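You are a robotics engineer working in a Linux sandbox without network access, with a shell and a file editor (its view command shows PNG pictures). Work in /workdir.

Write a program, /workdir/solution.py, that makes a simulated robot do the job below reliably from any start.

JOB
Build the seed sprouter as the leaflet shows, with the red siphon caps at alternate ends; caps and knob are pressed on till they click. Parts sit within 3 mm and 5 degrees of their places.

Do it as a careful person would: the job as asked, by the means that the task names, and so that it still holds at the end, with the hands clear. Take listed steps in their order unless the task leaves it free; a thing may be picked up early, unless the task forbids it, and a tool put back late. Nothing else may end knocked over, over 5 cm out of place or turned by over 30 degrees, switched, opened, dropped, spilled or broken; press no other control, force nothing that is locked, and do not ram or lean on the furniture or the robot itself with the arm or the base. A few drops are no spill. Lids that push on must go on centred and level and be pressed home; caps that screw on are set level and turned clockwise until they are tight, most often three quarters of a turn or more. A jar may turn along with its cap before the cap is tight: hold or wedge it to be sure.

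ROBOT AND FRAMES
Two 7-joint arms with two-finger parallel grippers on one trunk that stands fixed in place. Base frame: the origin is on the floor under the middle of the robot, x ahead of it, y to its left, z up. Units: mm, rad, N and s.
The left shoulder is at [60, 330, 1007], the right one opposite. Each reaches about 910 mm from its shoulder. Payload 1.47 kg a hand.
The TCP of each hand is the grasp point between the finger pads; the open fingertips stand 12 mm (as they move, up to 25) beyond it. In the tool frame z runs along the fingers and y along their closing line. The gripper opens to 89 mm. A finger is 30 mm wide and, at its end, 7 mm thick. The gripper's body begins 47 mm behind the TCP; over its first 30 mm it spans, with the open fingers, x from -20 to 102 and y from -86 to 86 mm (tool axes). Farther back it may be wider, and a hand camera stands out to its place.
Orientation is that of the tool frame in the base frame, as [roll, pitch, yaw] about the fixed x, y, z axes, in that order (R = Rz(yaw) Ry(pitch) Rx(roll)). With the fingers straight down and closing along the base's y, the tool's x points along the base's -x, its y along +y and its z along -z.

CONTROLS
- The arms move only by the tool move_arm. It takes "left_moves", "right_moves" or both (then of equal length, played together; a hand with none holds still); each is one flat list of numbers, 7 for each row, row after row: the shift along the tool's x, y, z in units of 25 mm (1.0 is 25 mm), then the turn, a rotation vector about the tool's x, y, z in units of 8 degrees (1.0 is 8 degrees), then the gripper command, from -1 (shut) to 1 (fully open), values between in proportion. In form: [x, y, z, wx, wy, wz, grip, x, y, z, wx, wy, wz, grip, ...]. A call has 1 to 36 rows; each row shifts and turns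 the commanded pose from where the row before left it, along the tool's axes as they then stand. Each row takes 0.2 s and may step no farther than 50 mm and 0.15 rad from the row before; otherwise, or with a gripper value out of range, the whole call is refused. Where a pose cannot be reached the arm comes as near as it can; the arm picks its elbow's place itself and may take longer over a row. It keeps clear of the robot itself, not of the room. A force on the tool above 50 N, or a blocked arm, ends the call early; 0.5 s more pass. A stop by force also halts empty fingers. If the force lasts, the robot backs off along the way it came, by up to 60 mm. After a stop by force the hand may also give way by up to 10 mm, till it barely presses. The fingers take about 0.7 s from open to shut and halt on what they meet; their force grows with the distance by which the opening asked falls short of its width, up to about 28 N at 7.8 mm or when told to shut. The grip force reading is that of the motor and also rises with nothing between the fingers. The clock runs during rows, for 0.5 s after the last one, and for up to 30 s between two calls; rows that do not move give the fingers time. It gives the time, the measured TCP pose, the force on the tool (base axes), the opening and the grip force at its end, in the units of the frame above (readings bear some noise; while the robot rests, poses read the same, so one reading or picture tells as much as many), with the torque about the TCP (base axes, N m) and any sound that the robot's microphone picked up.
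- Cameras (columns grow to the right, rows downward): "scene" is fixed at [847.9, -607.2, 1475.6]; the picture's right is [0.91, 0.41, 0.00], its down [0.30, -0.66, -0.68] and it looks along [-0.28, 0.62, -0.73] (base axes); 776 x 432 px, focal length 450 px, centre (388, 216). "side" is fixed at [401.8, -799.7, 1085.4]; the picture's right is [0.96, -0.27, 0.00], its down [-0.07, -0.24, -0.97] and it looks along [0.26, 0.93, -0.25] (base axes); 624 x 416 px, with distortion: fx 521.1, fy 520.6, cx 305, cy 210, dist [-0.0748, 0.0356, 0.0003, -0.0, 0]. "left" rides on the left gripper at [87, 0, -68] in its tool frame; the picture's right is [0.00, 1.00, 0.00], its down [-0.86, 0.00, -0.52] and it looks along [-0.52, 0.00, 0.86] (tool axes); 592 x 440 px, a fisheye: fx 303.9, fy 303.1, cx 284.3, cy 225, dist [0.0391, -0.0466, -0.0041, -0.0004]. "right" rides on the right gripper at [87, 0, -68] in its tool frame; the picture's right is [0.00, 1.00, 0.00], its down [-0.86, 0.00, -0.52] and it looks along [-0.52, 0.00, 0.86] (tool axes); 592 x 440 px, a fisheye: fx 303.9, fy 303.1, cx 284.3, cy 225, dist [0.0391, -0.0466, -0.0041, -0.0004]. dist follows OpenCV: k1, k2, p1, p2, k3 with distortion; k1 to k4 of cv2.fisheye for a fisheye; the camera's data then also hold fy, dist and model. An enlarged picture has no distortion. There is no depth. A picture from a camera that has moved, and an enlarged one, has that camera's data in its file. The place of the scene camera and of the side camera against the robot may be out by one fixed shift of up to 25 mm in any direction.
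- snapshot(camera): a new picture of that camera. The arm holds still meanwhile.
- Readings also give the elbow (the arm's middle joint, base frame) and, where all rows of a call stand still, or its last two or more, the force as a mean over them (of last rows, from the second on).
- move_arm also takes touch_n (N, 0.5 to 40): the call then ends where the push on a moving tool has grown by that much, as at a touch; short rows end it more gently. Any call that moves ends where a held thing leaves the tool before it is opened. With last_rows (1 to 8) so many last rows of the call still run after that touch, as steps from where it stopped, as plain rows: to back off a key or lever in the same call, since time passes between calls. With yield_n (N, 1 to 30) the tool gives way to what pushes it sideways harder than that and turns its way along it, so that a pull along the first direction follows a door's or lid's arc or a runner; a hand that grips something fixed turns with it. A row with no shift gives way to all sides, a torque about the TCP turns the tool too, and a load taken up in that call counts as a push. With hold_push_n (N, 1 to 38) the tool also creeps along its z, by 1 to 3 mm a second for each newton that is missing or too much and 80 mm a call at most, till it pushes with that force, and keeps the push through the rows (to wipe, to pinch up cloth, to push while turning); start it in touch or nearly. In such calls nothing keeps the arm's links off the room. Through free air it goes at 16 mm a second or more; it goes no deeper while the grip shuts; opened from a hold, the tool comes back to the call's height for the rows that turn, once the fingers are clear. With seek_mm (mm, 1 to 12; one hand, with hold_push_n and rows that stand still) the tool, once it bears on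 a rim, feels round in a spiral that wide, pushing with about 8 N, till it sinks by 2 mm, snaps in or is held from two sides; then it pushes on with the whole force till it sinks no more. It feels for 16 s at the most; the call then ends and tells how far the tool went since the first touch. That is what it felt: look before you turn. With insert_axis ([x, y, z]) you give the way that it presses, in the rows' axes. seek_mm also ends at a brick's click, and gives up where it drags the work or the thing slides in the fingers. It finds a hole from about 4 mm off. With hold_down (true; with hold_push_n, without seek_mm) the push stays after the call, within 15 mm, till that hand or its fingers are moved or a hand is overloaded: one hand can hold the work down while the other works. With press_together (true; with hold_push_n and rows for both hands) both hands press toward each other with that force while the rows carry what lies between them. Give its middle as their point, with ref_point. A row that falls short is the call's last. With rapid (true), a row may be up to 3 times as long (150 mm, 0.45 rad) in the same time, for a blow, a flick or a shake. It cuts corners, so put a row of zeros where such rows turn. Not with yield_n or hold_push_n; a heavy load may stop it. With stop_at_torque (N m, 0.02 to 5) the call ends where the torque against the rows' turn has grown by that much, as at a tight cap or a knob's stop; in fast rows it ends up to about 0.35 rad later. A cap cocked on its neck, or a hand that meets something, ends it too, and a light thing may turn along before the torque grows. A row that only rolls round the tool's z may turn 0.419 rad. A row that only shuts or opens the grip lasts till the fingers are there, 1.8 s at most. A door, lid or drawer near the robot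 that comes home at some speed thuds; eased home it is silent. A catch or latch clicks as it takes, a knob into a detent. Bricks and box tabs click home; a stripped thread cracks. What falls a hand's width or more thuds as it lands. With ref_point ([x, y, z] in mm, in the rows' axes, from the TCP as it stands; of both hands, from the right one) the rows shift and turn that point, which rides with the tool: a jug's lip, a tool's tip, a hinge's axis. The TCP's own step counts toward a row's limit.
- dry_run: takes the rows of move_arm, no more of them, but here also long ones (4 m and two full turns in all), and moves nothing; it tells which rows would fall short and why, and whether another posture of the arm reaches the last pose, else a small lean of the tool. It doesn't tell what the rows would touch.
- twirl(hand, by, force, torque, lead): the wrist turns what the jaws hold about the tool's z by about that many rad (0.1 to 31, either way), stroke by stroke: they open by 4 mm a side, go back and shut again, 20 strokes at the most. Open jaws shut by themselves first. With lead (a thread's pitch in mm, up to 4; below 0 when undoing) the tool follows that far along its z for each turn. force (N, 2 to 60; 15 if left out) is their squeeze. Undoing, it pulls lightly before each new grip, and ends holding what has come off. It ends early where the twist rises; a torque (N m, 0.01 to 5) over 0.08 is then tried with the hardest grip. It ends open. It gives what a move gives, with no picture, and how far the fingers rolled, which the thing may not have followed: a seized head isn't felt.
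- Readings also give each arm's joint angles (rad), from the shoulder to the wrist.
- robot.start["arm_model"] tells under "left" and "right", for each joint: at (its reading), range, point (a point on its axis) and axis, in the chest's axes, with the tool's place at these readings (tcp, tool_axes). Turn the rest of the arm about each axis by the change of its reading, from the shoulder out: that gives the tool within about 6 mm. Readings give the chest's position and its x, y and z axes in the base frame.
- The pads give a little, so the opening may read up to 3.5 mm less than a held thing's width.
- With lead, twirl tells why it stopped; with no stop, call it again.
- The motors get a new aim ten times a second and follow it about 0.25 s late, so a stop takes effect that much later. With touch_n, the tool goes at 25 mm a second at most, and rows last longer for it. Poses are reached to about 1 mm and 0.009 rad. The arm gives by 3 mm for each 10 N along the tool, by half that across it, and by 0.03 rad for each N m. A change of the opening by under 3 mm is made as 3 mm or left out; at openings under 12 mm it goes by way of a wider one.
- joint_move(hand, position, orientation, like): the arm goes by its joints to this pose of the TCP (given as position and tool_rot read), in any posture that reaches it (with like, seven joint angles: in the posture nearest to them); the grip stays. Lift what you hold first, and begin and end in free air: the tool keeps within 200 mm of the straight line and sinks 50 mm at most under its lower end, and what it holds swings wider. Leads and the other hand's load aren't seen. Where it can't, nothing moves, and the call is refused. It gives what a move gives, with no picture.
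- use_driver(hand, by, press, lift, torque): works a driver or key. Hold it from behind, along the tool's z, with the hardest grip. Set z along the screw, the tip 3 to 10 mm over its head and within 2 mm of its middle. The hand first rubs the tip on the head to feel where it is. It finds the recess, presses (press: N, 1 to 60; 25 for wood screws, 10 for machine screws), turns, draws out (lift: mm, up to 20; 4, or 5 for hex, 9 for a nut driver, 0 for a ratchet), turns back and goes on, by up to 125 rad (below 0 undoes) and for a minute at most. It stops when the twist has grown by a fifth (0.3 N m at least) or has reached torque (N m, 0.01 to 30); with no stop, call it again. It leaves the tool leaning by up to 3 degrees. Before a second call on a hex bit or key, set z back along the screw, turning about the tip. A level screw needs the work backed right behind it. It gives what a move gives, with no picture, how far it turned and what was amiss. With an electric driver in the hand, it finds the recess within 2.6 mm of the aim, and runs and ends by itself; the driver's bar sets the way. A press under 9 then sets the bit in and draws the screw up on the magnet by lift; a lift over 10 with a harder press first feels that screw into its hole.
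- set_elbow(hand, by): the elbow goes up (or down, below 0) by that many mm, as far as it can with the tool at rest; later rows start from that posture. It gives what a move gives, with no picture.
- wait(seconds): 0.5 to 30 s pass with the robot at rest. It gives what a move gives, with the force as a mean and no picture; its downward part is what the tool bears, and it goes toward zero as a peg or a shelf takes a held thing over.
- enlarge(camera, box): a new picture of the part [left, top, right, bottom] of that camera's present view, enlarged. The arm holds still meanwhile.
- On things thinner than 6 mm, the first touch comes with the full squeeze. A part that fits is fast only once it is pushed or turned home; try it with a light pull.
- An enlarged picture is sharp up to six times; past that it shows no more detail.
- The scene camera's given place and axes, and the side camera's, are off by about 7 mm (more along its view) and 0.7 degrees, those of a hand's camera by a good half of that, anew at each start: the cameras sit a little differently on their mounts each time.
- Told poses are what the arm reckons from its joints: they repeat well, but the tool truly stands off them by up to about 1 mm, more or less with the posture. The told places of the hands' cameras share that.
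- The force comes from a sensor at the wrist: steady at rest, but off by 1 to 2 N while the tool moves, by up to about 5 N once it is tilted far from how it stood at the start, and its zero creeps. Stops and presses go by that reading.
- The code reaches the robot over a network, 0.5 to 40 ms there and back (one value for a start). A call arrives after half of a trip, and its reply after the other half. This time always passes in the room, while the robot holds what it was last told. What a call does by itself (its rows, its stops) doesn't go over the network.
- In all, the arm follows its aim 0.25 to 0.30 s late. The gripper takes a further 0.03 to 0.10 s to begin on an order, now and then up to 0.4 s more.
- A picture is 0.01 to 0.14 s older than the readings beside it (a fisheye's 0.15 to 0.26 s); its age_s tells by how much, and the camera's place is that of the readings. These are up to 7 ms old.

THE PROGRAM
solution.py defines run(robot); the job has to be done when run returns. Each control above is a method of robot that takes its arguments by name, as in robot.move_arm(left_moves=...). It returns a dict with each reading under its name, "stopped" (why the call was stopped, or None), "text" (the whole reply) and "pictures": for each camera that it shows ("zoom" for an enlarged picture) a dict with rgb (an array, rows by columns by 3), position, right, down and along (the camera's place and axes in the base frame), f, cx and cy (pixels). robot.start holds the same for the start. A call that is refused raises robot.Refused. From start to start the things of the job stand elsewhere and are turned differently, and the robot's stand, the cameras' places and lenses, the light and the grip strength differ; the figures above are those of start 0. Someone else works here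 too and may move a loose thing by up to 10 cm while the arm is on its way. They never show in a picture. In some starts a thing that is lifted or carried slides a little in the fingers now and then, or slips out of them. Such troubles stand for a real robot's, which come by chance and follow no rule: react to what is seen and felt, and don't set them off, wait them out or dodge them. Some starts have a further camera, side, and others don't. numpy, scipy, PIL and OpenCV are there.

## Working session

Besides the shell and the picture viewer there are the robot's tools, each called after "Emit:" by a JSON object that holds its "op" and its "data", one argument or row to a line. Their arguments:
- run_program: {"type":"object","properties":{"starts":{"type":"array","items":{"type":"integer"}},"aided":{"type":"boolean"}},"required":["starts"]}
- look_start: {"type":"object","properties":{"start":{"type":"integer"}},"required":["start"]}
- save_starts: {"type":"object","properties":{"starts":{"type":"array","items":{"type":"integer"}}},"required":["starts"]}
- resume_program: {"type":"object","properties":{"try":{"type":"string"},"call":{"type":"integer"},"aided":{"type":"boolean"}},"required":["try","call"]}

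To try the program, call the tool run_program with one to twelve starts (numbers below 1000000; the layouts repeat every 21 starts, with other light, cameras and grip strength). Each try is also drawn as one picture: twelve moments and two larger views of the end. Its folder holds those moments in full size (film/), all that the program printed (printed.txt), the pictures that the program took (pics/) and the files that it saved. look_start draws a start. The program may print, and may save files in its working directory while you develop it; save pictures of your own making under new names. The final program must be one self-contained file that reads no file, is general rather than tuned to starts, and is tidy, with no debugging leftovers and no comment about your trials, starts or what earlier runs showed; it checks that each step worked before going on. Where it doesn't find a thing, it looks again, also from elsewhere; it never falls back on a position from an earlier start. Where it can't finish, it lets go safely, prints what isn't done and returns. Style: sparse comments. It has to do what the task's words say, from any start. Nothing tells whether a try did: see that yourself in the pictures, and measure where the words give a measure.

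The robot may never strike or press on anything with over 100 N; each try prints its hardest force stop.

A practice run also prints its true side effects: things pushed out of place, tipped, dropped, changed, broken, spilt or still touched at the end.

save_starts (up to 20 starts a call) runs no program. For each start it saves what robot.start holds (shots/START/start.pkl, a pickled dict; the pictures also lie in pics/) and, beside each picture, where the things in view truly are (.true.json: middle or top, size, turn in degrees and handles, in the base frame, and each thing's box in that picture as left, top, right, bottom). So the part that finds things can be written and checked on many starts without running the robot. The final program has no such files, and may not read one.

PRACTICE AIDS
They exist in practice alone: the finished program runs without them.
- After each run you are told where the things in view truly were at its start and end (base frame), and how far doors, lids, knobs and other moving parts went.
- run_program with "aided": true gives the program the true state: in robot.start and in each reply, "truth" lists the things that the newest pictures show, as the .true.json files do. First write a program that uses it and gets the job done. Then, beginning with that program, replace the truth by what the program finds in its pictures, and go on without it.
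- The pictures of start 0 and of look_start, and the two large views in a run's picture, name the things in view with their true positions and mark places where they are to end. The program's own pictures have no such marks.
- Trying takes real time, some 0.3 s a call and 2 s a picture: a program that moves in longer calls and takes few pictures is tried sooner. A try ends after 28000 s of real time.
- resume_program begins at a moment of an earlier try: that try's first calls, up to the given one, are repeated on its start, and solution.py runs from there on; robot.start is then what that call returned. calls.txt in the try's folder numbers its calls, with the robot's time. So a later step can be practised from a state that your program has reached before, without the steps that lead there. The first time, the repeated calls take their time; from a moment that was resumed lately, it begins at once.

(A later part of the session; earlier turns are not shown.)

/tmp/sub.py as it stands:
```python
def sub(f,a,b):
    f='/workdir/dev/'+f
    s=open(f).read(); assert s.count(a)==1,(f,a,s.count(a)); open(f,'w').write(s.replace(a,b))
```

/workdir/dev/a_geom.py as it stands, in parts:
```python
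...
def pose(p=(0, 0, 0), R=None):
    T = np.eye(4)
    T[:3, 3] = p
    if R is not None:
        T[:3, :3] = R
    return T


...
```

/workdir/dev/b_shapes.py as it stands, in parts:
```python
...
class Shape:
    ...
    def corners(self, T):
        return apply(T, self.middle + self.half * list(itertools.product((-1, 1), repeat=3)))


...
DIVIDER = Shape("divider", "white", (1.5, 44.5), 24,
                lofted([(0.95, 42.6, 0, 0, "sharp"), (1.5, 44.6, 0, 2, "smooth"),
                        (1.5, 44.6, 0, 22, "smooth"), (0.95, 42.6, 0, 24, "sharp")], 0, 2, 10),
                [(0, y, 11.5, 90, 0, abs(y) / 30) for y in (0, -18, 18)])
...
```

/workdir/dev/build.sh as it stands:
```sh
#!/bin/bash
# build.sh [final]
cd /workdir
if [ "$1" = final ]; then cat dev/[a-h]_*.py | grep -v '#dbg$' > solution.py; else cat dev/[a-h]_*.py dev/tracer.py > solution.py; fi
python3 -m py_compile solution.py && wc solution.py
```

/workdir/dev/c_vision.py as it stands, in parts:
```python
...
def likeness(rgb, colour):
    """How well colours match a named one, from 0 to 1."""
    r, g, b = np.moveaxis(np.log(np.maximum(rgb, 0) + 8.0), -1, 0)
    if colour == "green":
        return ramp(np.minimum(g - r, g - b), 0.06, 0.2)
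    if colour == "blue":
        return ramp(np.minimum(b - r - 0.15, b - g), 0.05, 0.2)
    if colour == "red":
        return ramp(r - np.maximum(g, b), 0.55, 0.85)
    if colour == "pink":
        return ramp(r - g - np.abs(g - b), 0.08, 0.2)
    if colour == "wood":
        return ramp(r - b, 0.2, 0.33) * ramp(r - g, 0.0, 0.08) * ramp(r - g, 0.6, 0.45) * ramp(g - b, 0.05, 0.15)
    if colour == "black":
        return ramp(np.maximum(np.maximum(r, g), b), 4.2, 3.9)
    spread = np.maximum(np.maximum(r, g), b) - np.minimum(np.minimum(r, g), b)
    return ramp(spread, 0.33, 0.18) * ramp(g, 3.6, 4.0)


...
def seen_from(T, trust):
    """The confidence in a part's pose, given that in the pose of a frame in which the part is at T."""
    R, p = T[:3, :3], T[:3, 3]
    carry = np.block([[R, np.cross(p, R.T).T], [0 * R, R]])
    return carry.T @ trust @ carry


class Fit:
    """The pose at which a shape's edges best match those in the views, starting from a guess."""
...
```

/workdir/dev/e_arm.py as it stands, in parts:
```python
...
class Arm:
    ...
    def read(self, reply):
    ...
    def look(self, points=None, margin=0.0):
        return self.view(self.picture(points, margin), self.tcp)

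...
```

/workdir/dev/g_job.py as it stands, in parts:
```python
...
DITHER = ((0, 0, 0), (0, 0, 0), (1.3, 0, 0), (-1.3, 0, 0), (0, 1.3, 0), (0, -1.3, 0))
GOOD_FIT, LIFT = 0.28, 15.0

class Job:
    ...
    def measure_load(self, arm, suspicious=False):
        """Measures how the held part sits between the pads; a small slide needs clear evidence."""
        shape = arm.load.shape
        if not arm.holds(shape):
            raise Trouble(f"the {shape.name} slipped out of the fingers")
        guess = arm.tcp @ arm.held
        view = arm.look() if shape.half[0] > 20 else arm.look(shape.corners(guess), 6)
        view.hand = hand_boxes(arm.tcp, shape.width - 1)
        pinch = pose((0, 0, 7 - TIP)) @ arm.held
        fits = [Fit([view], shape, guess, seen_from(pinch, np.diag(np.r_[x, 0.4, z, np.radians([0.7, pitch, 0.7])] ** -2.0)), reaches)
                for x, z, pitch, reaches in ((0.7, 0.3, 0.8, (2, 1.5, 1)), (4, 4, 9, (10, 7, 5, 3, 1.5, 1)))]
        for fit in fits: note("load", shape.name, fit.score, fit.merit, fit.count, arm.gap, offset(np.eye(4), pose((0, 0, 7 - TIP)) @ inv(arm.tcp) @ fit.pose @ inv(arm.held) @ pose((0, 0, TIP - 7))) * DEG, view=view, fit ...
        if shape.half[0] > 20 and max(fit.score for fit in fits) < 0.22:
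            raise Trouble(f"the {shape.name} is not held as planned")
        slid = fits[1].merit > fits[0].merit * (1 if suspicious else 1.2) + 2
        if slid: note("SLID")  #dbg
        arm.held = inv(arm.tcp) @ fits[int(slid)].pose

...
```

```bash
cd /workdir; cat dev/e_arm.py dev/tracer.py
```

```text
# The arms.

ROW = np.r_[[25.0] * 3, [np.radians(8)] * 3]
WRIST, WRIST_OFFSET, UPPER_ARM, FOREARM = 247.0, 76.0, 297.7, 351.2
HOME_JOINTS = [0.0, -0.7, 0.0, 2.43, 0.0, 1.24, 0.0]


def gaps(first, second):
    """The distance (at least) between each box of one list and each of another; below 0 where they overlap."""
    (A, p), (B, q) = (map(np.array, zip(*boxes)) for boxes in (first, second))
    R = np.einsum("nji,mjk->nmki", A[:, :3, :3], B[:, :3, :3])
    t = np.einsum("nji,nmj->nmi", A[:, :3, :3], B[:, :3, 3] - A[:, None, :3, 3])
    own = np.broadcast_to(np.eye(3), R.shape)
    crossed = np.cross(own[:, :, :, None], R[:, :, None]).reshape(*t.shape[:2], 9, 3)
    axes = np.concatenate([own, R, unit(crossed + 1e-6)], 2)
    apart = np.abs(axes @ t[..., None]) - np.abs(axes) @ p[:, None, :, None]
    return (apart - np.abs(axes @ R.swapaxes(2, 3)) @ q[..., None]).max((2, 3))


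def between(A, B, step, turn=0.13):
    """Poses on the straight way from A to B, without A."""
    shift, w = B[:3, 3] - A[:3, 3], offset(A, B)[3:]
    count = int(np.ceil(max(np.linalg.norm(shift) / step, np.linalg.norm(w) / turn, 0.5)))
    return [pose(A[:3, 3] + shift * t, A[:3, :3] @ rot(w * t)) for t in np.arange(1, count + 1) / count]


class Arm:
    def __init__(self, robot, name):
        self.robot, self.name = robot, name
        self.side = 1 if name == "left" else -1
        start = robot.start
        chest = pose(start["chest position"], np.array(start["chest axes"]).T)
        self.shoulder = apply(chest, start["arm_model"][name]["point"][0])
        self.home = pose(self.shoulder + (320, 0, 50), hand_down(180, 10))
        self.heard = ""
        self.read(start)
        self.aim, self.opening = self.tcp, OPEN
        self.lens = start["pictures"][name]
        self.mount = inv(self.tcp) @ camera_pose(self.lens)
        self.balance, self.calibrated = 1.0, False
        self.load, self.held = None, None
        self.ground, self.axis = None, None

    def read(self, reply):
        own = {key.split("_", 1)[1]: value for key, value in reply.items() if key.startswith(self.name + "_")}
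        self.tcp = pose(own["position"], Rotation.from_euler("xyz", own["tool_rot"]).as_matrix())
        self.force, self.gap = np.array(own["contact_force"]), own["finger_gap"]
        self.skew = np.abs(np.subtract(own["joint angles"], HOME_JOINTS))
        self.stopped = reply["stopped"]
        self.heard += str(reply.get("heard") or "")
        if reply.get("heard"): note("HEARD", reply["heard"])  #dbg

    def twist(self, T):
        """The roll of the wrist, from where the camera points at the shoulder."""
        x, y, _ = apply(inv(T), self.shoulder)
        return self.side * np.arctan2(y, x) % TURN

    def strain(self, T):
        """How near a pose is to the arm's limits: 0 is easy, 1 is out of reach."""
        x, y, z = apply(inv(T), self.shoulder)
        out, along = np.hypot(x, y) - WRIST_OFFSET, -z - WRIST
        stretch = np.clip(np.hypot(out, along), 200, UPPER_ARM + FOREARM - 1)
        bend = np.arctan2(out, along) - np.arccos((FOREARM ** 2 + stretch ** 2 - UPPER_ARM ** 2) / (2 * FOREARM * stretch))
        twist = np.degrees(self.twist(T))
        return max(ramp(stretch, 590, 640), ramp(stretch, 300, 240), ramp(bend, 0.85, 0.55), ramp(abs(twist - 170), 95, 148))

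    def within_reach(self, T):
        """The pose itself, or the same one drawn in toward the shoulder until the arm can take it."""
        inward = unit((self.shoulder - T[:3, 3]) * (1, 1, 0))
        nearer = (shifted(T, inward * d) for d in range(0, 200, 8))
        return next((P for P in nearer if self.strain(P) < 0.97), T)

    def bulk(self, T):
        """Boxes round the hand behind its fingers, its camera, the wrist and the forearm."""
        parts = [((69, 0, -98), (49, 28, 52)), ((-5, 0, -115), (47, 60, 38)), ((0, 0, -225), (48, 48, 75))]
        inward = unit(apply(inv(T), self.shoulder) * (1, 1, 0))
        wrist = apply(T, inward * WRIST_OFFSET - UP * WRIST)
        x, y, _ = self.shoulder - wrist
        forearm = flat(*wrist, np.arctan2(y, x)) @ pose((110, 0, 0)), np.array([160.0, 50, 50])
        return [forearm, *((T @ pose(c), np.array(half, float)) for c, half in parts)]

    def body(self, T, gap):
        return hand_boxes(T, gap)[1:] + self.bulk(T)

    def volume(self, T):
        return self.body(T, max(self.gap, self.opening)) + self.carried(T)

    def carried(self, T):
        return [self.load.shape.box(T @ self.held)] if self.load else []

    def sweep(self, A, B):
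        """Poses from A to B that turn the way round which the wrist allows."""
        bearing = [np.arctan2(*(T[:3, 3] - self.shoulder)[1::-1]) for T in (A, B)]
        about = self.side * (self.twist(B) - self.twist(A)) + bearing[1] - bearing[0]
        about += wrap(yaw_of(B @ inv(A)) - about)
        rest = rotvec((rot(UP * about) @ A[:3, :3]).T @ B[:3, :3])
        shift = B[:3, 3] - A[:3, 3]
        count = int(max(np.linalg.norm(shift) / 34, (abs(about) + np.linalg.norm(rest)) / 0.12)) + 1
        return [pose(A[:3, 3] + shift * t, rot(UP * about * t) @ A[:3, :3] @ rot(rest * t))
                for t in np.arange(1, count + 1) / count]

    def rows(self, way):
        grip = 2 * self.opening / OPEN - 1
        rows = [np.r_[offset(A, B) / ROW, grip] for A, B in zip([self.aim, *way], way)]
        return [{self.name + "_moves": np.concatenate(rows[i:i + 36]).tolist()} for i in range(0, len(rows), 36)]

    def follow(self, poses, step=45.0, rest=2, **options):
        """Moves through the poses; tells whether something stopped the hand."""
        way = [self.aim]
        for T in poses:
            way += between(way[-1], T, step)
        for rows in self.rows(way[1:] + way[-1:] * rest):
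            self.read(self.robot.move_arm(**rows, **options))
            if self.stopped:
                break
        self.aim = way[-1]
        if self.stopped:
            passed = [T for A, B in zip(way, way[1:] + way[-1:]) for T in between(A, B, step / 12, 0.02)]
            self.aim = min(passed, key=lambda T: np.linalg.norm(T[:3, 3] - self.tcp[:3, 3]))
        miss = offset(self.aim, self.tcp)
        note("move", self.name, way[-1][:3, 3], miss * DEG, self.force, self.gap, (self.stopped or "")[:70], options)  #dbg
        if np.linalg.norm(miss[:3]) > 9 + 1.3 * np.linalg.norm(self.force) or np.linalg.norm(miss[3:]) > 0.08:
            note("STRAYED")  #dbg
            self.aim = self.tcp
            if not self.stopped:
                raise Trouble(f"the {self.name} arm fell short")
        return bool(self.stopped)

    def unwind(self):
        """Goes home by the joints, into the posture from which the arm reaches best."""
        angles = Rotation.from_matrix(self.home[:3, :3]).as_euler("xyz").tolist()
        self.read(self.robot.joint_move(hand=self.name, position=self.home[:3, 3].tolist(), orientation=angles,
                                        like=HOME_JOINTS))
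        self.aim = self.tcp if self.stopped else self.home
        note("unwind", self.name, offset(self.home, self.tcp) * DEG, self.skew, self.stopped)  #dbg

    def shift(self, v, **options):
        return self.follow([shifted(self.aim, v)], **options)

    def lower(self, distance, force=3.0, step=2.0):
        return self.shift(-UP * distance, step=step, rest=1, touch_n=force)

    def align(self, T, tolerance=0.5):
        """Goes to a pose close by, and corrects what the joints fall short of it."""
        for _ in range(3):
            miss = offset(self.tcp, T)
            if np.linalg.norm(miss[:3] * (1, 1, 0.5)) < tolerance and np.linalg.norm(miss[3:]) < 0.012:
                return
            if self.follow([self.aim @ nudge(miss)], step=15.0):
                raise Trouble("the hand met something")

    def press(self, limit, done):
        """Presses down by steps, giving way sideways, until done() or the force is at its limit; then eases off."""
        rest, start = self.force, self.aim
        inward = unit(self.shoulder[:2] - start[:2, 3])
        step = np.clip(limit / 8, 1, 2.5)
        for _ in range(25):
            push = self.force - rest
            if done() or push[2] > limit:
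                break
            self.shift(np.r_[push[:2] / 3.5 + 0.12 * step * inward * (push[2] > 2), -step], rest=1)
        reached = done()
        self.follow([at_height(start, self.tcp[2, 3])], step=4.0)
        return reached or done()

    def grip(self, opening):
        self.opening = opening
        self.follow([], rest=3)

    def holds(self, shape):
        return -min(2.0, shape.width / 2) < self.gap - shape.width < 1.5

    def view(self, picture, T):
        hand = hand_boxes(T, self.gap) + self.carried(T)
        return View(picture, T @ self.mount, hand, self.balance)

    def picture(self, points=None, margin=0.0):
        """A picture from the hand's camera; enlarged to the points, with a margin in mm, if any are given."""
        if points is None:
            return self.robot.snapshot(camera=self.name)["pictures"][self.name]
        whole = self.view(self.lens, self.tcp)
        size = np.array(whole.rgb.shape[1::-1])
        uv = np.clip(whole.project(points), 0, size)
        half = np.ptp(uv, axis=0).max() / 2 + margin * self.lens["f"] / np.linalg.norm(points - whole.eye, axis=1).mean()
        half = int(np.clip(half, 38, size[1] / 2))
        u, v = np.clip((uv.min(0) + uv.max(0)) / 2, half, size - half).astype(int).tolist()
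        return self.robot.enlarge(camera=self.name, box=[u - half, v - half, u + half, v + half])["pictures"]["zoom"]

    def look(self, points=None, margin=0.0):
        return self.view(self.picture(points, margin), self.tcp)

    def calibrate(self):
        """Finds how the camera sits on its mount from the outline of the open fingers, and its colour cast."""
        picture = self.picture(apply(self.tcp, FINGERS.start), 8)
        self.balance = white_balance(self.picture()["rgb"])
        fit = Fit([View(picture, self.mount, (), self.balance)], FINGERS, np.eye(4), spread(8, 8, 0.4, 0.4), (12, 8, 5, 3, 1.5, 1))
        note("fingers", self.name, fit.score, offset(np.eye(4), fit.pose) * DEG)  #dbg
        if fit.score < 0.55:
            return False
        self.mount = inv(fit.pose) @ self.mount
        return True


# ---- development tracer ----
import pickle as _pickle, time as _time, traceback as _tb
DEG = np.array([1, 1, 1, 57.3, 57.3, 57.3])
_LOG = {"calls": [], "notes": [], "fits": []}


def _fmt(a):
    if isinstance(a, np.ndarray):
        return "[" + " ".join("%.1f" % x for x in a.ravel()) + "]"
    if isinstance(a, (float, np.floating)):
        return "%.2f" % a
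    if isinstance(a, dict):
        return "{" + ", ".join("%s: %s" % (k, _fmt(v)) for k, v in a.items()) + "}"
    if isinstance(a, (list, tuple)):
        return "(" + " ".join(map(_fmt, a)) + ")"
    return str(a)


def note(*a, view=None, fit=None, shape=None):
    line = "%d " % len(_LOG["calls"]) + " ".join(map(_fmt, a))
    if view is not None:
        line += " <%d>" % len(_LOG["fits"])
        _LOG["fits"].append(dict(call=view.picture.get("_call"), camera=view.camera, hand=view.hand, pose=fit.pose, balance=view.balance,
                                 shape=fit.shape.name, way=fit.shape.kind.ways.index(fit.shape), line=line, edges=fit.edges, support=fit.support))
    _LOG["notes"].append(line)


class _Spy:
    def __init__(self, robot):
        self._robot, self.start, self.Refused = robot, robot.start, robot.Refused
        _LOG["start"] = robot.start

    def __getattr__(self, name):
        def call(**kw):
            try:
                reply = getattr(self._robot, name)(**kw)
            except self.Refused as e:
                _LOG["calls"].append((name, kw, {"refused": str(e)}))
                note("REFUSED", str(e))
                raise
            kept = dict(reply)
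            kept["pictures"] = {k: {**p, "rgb": cv2.imencode(".png", p["rgb"])[1]} for k, p in (reply.get("pictures") or {}).items()}
            for p in (reply.get("pictures") or {}).values():
                p["_call"] = len(_LOG["calls"])
            _LOG["calls"].append((name, kw, kept))
            return reply
        return call


_run = run


def run(robot):
    t0 = _time.process_time()
    try:
        _run(_Spy(robot))
    except Exception:
        note("CRASH", _tb.format_exc())
        print(_tb.format_exc()[-600:])
    print("calls", len(_LOG["calls"]), "pictures", sum(c[0] in ("snapshot", "enlarge") for c in _LOG["calls"]),
          "cpu %.0f" % (_time.process_time() - t0))
    open("notes.txt", "w").write("\n".join(_LOG["notes"]) + "\n")
    _pickle.dump(_LOG, open("log.pkl", "wb"))


def _resumed(robot, folder, call, done):
    "A job in the state of an earlier try; development only."
    L = _pickle.load(open(f"/workdir/runs/{folder}/log.pkl", "rb"))
    now, robot.start = robot.start, L["start"]
    _LOG["start"] = L["start"]
    job = Job(robot)
    for arm in job.arms:
        arm.read(now)
        arm.aim, arm.opening = arm.tcp, arm.gap if arm.gap > 1 else 0
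    job.done = [BASIN, *ORDER][:done]
    scene = job.scene
    scene.stack = [s for s in job.done if s in (BASIN, *STACKED)]
    scene.divided = bool(done) and job.done[-1] in (DIVIDER, CAP)
    truths = [t for c in L["calls"][:call] for t in c[2].get("truth", [])]
    basin = [t for t in truths if t["name"] == "drip basin"][-1]
    z = 756 + scene.stack_height()
    if done:
        top = [t for t in truths if abs(t.get("foot_top_z", [0])[0] - z) < 3 and np.hypot(*np.subtract(t["centre"], basin["centre"])[:2]) < 8
               and t["size"][0] > 100][-1]
        scene.top = flat(*top["centre"][:2], z, np.radians(top["yaw"]))
    firsts = {tuple(t["centre"]): t for c in L["calls"][:25] for t in c[2].get("truth", []) if t["name"] == "divider"}
    scene.holders = [(flat(*t["centre"][:2], 760, np.radians(t["yaw"])), np.array([6.0, 38, 4])) for t in firsts.values()]
    return job
```

```bash
cd /workdir; cp -r dev /tmp/dev_bak6; cat > /tmp/p1.py <<'EOF'
exec(open('/tmp/sub.py').read())
sub('c_vision.py','''    r, g, b = np.moveaxis(np.log(np.maximum(rgb, 0) + 8.0), -1, 0)
    if colour == "green":''','''    r, g, b = np.moveaxis(np.log(np.maximum(rgb, 0) + 8.0), -1, 0)
    if colour == "any":
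        return np.ones_like(r)
    if colour == "green":''')
sub('g_job.py','''        fits = [Fit([view], shape, guess, seen_from(pinch, np.diag(np.r_[x, 0.4, z, np.radians([0.7, pitch, 0.7])] ** -2.0)), reaches)
                for x, z, pitch, reaches in ((0.7, 0.3, 0.8, (2, 1.5, 1)), (4, 4, 9, (10, 7, 5, 3, 1.5, 1)))]
''','''        firm, loose = (seen_from(pinch, np.diag(np.r_[x, 0.4, z, np.radians([0.7, pitch, 0.7])] ** -2.0))
                       for x, z, pitch in ((0.7, 0.3, 0.8), (4, 4, 9)))
        # In the shade of the pads a small part shows its outline, but not its colour.
        model = copy.copy(shape)
        model.colour = "any" if shape.round else shape.colour
        moved = [Fit([view], model, guess, loose, (10, 7, 5, 3, 1.5, 1))]
        moved += [Fit([view], model, guess, loose, (6, 4, 2, 1.5, 1), start=arm.tcp @ pose(slide) @ arm.held, tries=40)
                  for slide in SLIDES if small]
        fits = Fit([view], model, guess, firm, (2, 1.5, 1)), max(moved, key=lambda fit: fit.merit)
''')
sub('g_job.py','''        guess = arm.tcp @ arm.held
        view = arm.look() if shape.half[0] > 20 else arm.look(shape.corners(guess), 6)
        view.hand''','''        guess, small = arm.tcp @ arm.held, shape.half[0] < 20
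        view = arm.look(shape.corners(guess), 6) if small else arm.look()
        view.hand''')
sub('g_job.py','''        if shape.half[0] > 20 and max(fit.score for fit in fits) < 0.22:''','''        if shape.kind is not DIVIDER and max(fit.score for fit in fits) < 0.22:''')
sub('g_job.py','''GOOD_FIT, LIFT = 0.28, 15.0''','''SLIDES = ((-5, 0, 0), (5, 0, 0), (-5, 0, 5), (0, 0, 5), (5, 0, 5))
GOOD_FIT, LIFT = 0.28, 15.0''')
EOF
python3 /tmp/p1.py; dev/build.sh; cat dev/d_survey.py
```

```text
 1831 11473 89786 solution.py


# Finding the parts in pictures taken from above.

CELL = 2.0
CLOSE = (12, 8, 5, 3, 1.5, 1.2)
GRID = np.dstack(np.meshgrid(np.arange(430, 961, CELL), np.arange(-640, 900, CELL), indexing="ij"))


def plan_views(views, z, boxes, stride=1):
    """The pictures laid out on the plane at height z, and how far each can be trusted there."""
    grid = GRID[::stride, ::stride]
    P = np.dstack([grid, np.full(grid.shape[:2], z)]).astype(np.float32)
    for view in views:
        coarse = P[::3, ::3]
        sight = unit(coarse - view.eye)
        seen = (sight @ view.camera[:3, 2] > 0.58) & ~view.hidden(coarse, [*boxes, *view.hand])
        trust = cv2.resize(seen * np.clip(-sight[..., 2], 0, 1) ** 4, P.shape[1::-1])
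        uv = view.project(P)
        yield view.sample(uv), trust * view.shows(uv)


def colour_map(views, colour, z, boxes=(), stride=1):
    total = weight = 0
    for rgb, trust in plan_views(views, z, boxes, stride):
        total, weight = total + likeness(rgb, colour) * trust, weight + trust
    return (total / (weight + 1e-3)).astype(np.float32)


def footprint(T, half, margin=0.0):
    return (np.abs((GRID - T[:2, 3]) @ rot(UP * yaw_of(T))[:2, :2]) < np.add(half[:2], margin)).all(-1)


def match_rectangle(image, half, border, yaws, cell=CELL, penalty=0.6):
    """For each cell, how well a filled rectangle with an empty border fits there, and at which turn."""
    n = int((np.hypot(*half) + border) / cell) + 2
    xy = np.dstack(np.mgrid[-n:n + 1, -n:n + 1]) * cell
    scores = []
    for yaw in yaws:
        outside = (np.abs(xy @ rot(UP * yaw)[:2, :2]) - half).max(-1)
        inner, ring = outside < 0, (outside > border / 3) & (outside < border)
        kernel = inner / inner.sum() - penalty * ring / ring.sum()
        scores.append(cv2.filter2D(image, -1, kernel.astype(np.float32), borderType=cv2.BORDER_CONSTANT))
    return np.max(scores, 0), np.asarray(yaws)[np.argmax(scores, 0)]


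def rectangles(image, half, border, z, count, least, stride=2, penalty=0.6):
    image = image.copy()
    found = []
    for _ in range(count):
        score, yaw = match_rectangle(image[::stride, ::stride], half, border, np.radians(np.arange(0, 180, 5)),
                                     CELL * stride, penalty)
        for T in found:
            score[footprint(T, half, min(half) + 4)[::stride, ::stride]] = 0
        cell = np.unravel_index(np.argmax(score), score.shape)
        if score[cell] < least:
            break
        found.append(flat(*GRID[::stride, ::stride][cell], z, yaw[cell]))
        image[footprint(found[-1], half, 4)] = 0
    return found


def find_board(views):
    """The pose of the board's underside, with x across it and away from the robot."""
    best = (-1, None)
    for z in np.arange(690, 830, 10):
        wood = colour_map(views, "wood", z, stride=3)
        score, yaw = match_rectangle(wood, BOARD.half[:2], 24, np.radians(np.arange(-8, 9, 2)), 3 * CELL, 1.0)
        cell = np.unravel_index(np.argmax(score), score.shape)
        if score[cell] > best[0]:
            best = score[cell], flat(*GRID[::3, ::3][cell], z - BOARD.height, yaw[cell])
    fit = Fit(views, BOARD, best[1], spread(15, 15, 0.05, 2), (20, 12, 8, 8))
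    if fit.score < 0.25:
        raise Trouble("the board is not in sight")
    return flat(*fit.pose[:3, 3], yaw_of(fit.pose))


def fit_leaning(views, shape, guess, boxes=(), reaches=(14, 9, 6, 4, 3)):
    """Fits a part that may be leaning on something; a poor fit is tried again crosswise, from each of its corners."""

    def best(guesses, angles):
        leans = [(0, 0, 0), *(np.radians(angle) * side * axis for angle in angles for side in (-1, 1) for axis in np.eye(3)[:2])]
        fits = (Fit(views, shape, T, spread(15, 8, 10, 12), reaches, boxes,
                    T @ pose(shape.middle + UP * 25 * np.linalg.norm(lean), rot(lean)) @ pose(-shape.middle), 20)
                for T in guesses for lean in leans)
        return max(fits, key=lambda fit: fit.merit)

    fit = best([guess], [12])
    if 0.17 < fit.score < 0.43 and shape.half[0] > 20:
        for _ in range(2):
            crosswise = [fit.pose @ flat(x, y, 0, np.pi / 2) for x in (-20, 20) for y in (-20, 20)]
            fit = max(fit, best(crosswise, []), key=lambda fit: fit.merit)
        fit = max(fit, best([fit.pose, guess], [14, 28]), key=lambda fit: fit.merit)
    return fit


def find_stack(views, shape, last):
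    """The pose of the stack's top part, near where it last stood and turned about the same way; unchanged if it is covered."""
    z = last[2, 3]
    image = colour_map(views, shape.colour, z + 0.8 * shape.height) * footprint(last, shape.half, 130)
    guesses = [last, *rectangles(image, shape.half[:2], 16, z, 2, 0.2)]
    fit = max((Fit(views, shape, T, spread(12, 1.5, 0.5, 8), (14, 9, 6, 4, 3)) for T in guesses), key=lambda fit: fit.score)
    note("find_stack", fit.score, fit.pose[:3, 3])  #dbg
    if fit.score < 0.3:
        return last
    return flat(*fit.pose[:2, 3], z, yaw_of(last) + wrap(yaw_of(fit.pose) - yaw_of(last), np.pi))


def find_cloth(views, board):
    """The cells off the board that a checked cloth covers."""
    checks = (colour_map(views, "pink", board[2, 3] + 20) > 0.4) & ~footprint(board, BOARD.half, 10)
    checks &= cv2.blur(checks.astype(np.float32), (35, 35)) > 0.12
    return cv2.morphologyEx(checks.astype(np.uint8), cv2.MORPH_CLOSE, cv2.getStructuringElement(cv2.MORPH_ELLIPSE, (19, 19))) > 0


def blobs(views, shape, z, boxes, free):
    """Places where something of a small part's colour and size shows, the best first."""
    found = []
    size = np.pi * shape.half[0] ** 2 / CELL ** 2
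    for rgb, trust in plan_views(views, z + 4, boxes):
        mask = (likeness(rgb, shape.colour) > 0.5) & (trust > 0.15)
        count, _, stats, centres = cv2.connectedComponentsWithStats(mask.astype(np.uint8))
        for (*_, area), (column, row) in zip(stats[1:], centres[1:]):
            cell = int(round(row)), int(round(column))
            if 0.15 * size < area < 3.5 * size and free[cell]:
                found.append((min(area / size, 1) * trust[cell], GRID[cell]))
    places = []
    for _, xy in sorted(found, key=lambda item: -item[0]):
        if all(np.linalg.norm(xy - other) > 1.7 * shape.half[0] for other in places):
            places.append(xy)
    return [flat(*xy, z + 4 - shape.height / 2) for xy in places]


def seek(views, shape, z, free, boxes, count):
    """Fits of a shape to the things of its colour and size that rest at about a height."""
    if shape.round:
        return [Fit(views, shape, T, spread(8, 10, 1, 1), (10, 8, 4, 3), boxes) for T in blobs(views, shape, z, boxes, free)]
    if shape is DIVIDER:
        guesses = rectangles(colour_map(views, "white", z + 24, boxes) * free, (2.5, 44), 14, z, count + 1, 0.15, 1, 0.8)
        return [Fit(views, shape, T, spread(6, 2, 2, 5), (6, 4, 3), boxes) for T in guesses]
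    image = colour_map(views, shape.colour, z + 0.6 * shape.height, boxes) * free
    guesses = rectangles(image, shape.half[:2], min(16, shape.half[0]), z, count + 1, 0.35, 1 + (shape is not FLAT_DIVIDER))
    return [fit_leaning(views, shape, T, boxes) for T in guesses]


def find_parts(views, board, cloth, wanted, stack):
    """Fits of the loose parts on the board and the table, the likeliest of each kind first."""
    z = board[2, 3] + BOARD.height
    boxes = [stack] if stack else []
    free = ~footprint(board @ pose((BOARD.half[0] + 115, 0, 0)), (100, 200))
    if stack:
        free &= ~footprint(*stack, 6)
    found = []

    def keep(fits, least):
        for fit in sorted(fits, key=lambda fit: -fit.score):
            others = [other for other in found if other.shape.kind is fit.shape.kind]
            apart = all(np.linalg.norm(fit.pose[:2, 3] - other.pose[:2, 3]) > 12 for other in others)
            if fit.score > least and apart and len(others) < wanted[fit.shape.kind] + 3 * (fit.shape.half[0] < 20):
                found.append(fit)

    for shape in (TRAY, TANK):
        keep(seek(views, shape, z, free, boxes, wanted[shape]) if wanted[shape] else [], 0.2)
    white = colour_map(views, "white", z + 12, boxes) * free * footprint(board, BOARD.half, -3)
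    keep([max((fit_leaning(views, shape, T, boxes) for shape in (BASIN, LID)), key=lambda fit: fit.score)
          for T in rectangles(white, LID.half[:2], 16, z, 3, 0.3)], 0.3)
    for fit in found:
        boxes.append(fit.shape.box(fit.pose, 4 * (fit.shape is not LID)))
    bare = free & ~np.any([footprint(fit.pose, fit.shape.half, 5) for fit in found], 0)
    open_top = free & ~np.any([footprint(fit.pose, fit.shape.half, 5) for fit in found if fit.shape is not LID], 0)
    if wanted[DIVIDER]:
        keep([*seek(views, DIVIDER, z, bare & footprint(board, BOARD.half, -25), boxes, wanted[DIVIDER]),
              *seek(views, FLAT_DIVIDER, z, bare & footprint(board, BOARD.half, -3), boxes, 1)], 0.18)
    for shape, region in ((CAP, open_top & ~cloth), (KNOB, open_top)):
        keep(seek(views, shape, z, region, boxes, 1) if wanted[shape] else [], 0.1)
    return found


def find_fallen(views, kind, top, z, boxes):
    """The fit of a part that has fallen onto the stack, if there is one."""
    free = footprint(top, BASIN.half, 60 if kind in STACKED else -4)
    fits = [fit for shape in kind.ways[:1 if kind.round else None] for fit in seek(views, shape, z, free, boxes, 0)]
    note("fallen", [(fit.score, fit.pose[:3, 3]) for fit in fits])  #dbg
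    fits = [fit for fit in fits if fit.score > (0.3 if kind in STACKED else 0.22) and fit.pose[2, 3] > z - 16
            and (free & footprint(fit.pose, (CELL, CELL))).any()]
    return sorted(fits, key=lambda fit: fit.score)[-1:]


def fit_round(view, kind, xy, ground, doubt, boxes):
    """Fits a cap or knob that stands upright, stands on its head or lies on its side."""
    upright, inverted, lying = kind.ways
    fits = [Fit([view], shape, flat(*xy, ground), spread(8, doubt, 0.5, 0.5), CLOSE, boxes) for shape in (upright, inverted)]
    turns = np.linspace(0, TURN, 16, endpoint=False)
    circle = np.c_[np.cos(turns), np.sin(turns), 0 * turns]
    hole, rim = (np.median(view.sample(view.project(apply(fits[1].pose, circle * r + UP * kind.height))[None], 1).max(2))
                 for r in (2, 0.55 * kind.half[0] + 2))
    sides = [Fit([view], lying, flat(*xy, ground, yaw), spread(8, doubt, 2, 15), CLOSE, boxes, tries=30) for yaw in turns]
    note("sides", hole / rim, np.array([f.merit for f in fits]), max(f.merit for f in sides))  #dbg
    if max(fit.merit for fit in sides) > max(fit.merit for fit in fits):
        return max(sides, key=lambda fit: fit.merit)
    return fits[int(hole < 0.65 * rim)]


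def post_end(view, T):
    """How much more the tray's +x end looks like the post than the other end: a bright top, dark beside it."""
    turns = np.linspace(0, TURN, 16, endpoint=False)
    circle = np.c_[np.cos(turns), np.sin(turns), 0 * turns]
    spots = np.array([(x, y, 0) for x in np.arange(-2, 2.1, 0.5) for y in np.arange(-2, 2.1, 0.5)])
    marks = []
    for end in (1, -1):
        centres = POST * (end, 1, 1) + spots[:, None]
        top, *rings = (np.log(view.sample(view.project(apply(T, centres + r * circle)), 0.5)[..., 1] + 8)
                       for r in (1.8, 3.6, 4.2, 4.8))
        drop = top - np.min(rings, 0)
        marks.append(np.median(np.minimum(drop[:, :8], drop[:, 8:]), 1).max())
    return marks[0] - marks[1]
```

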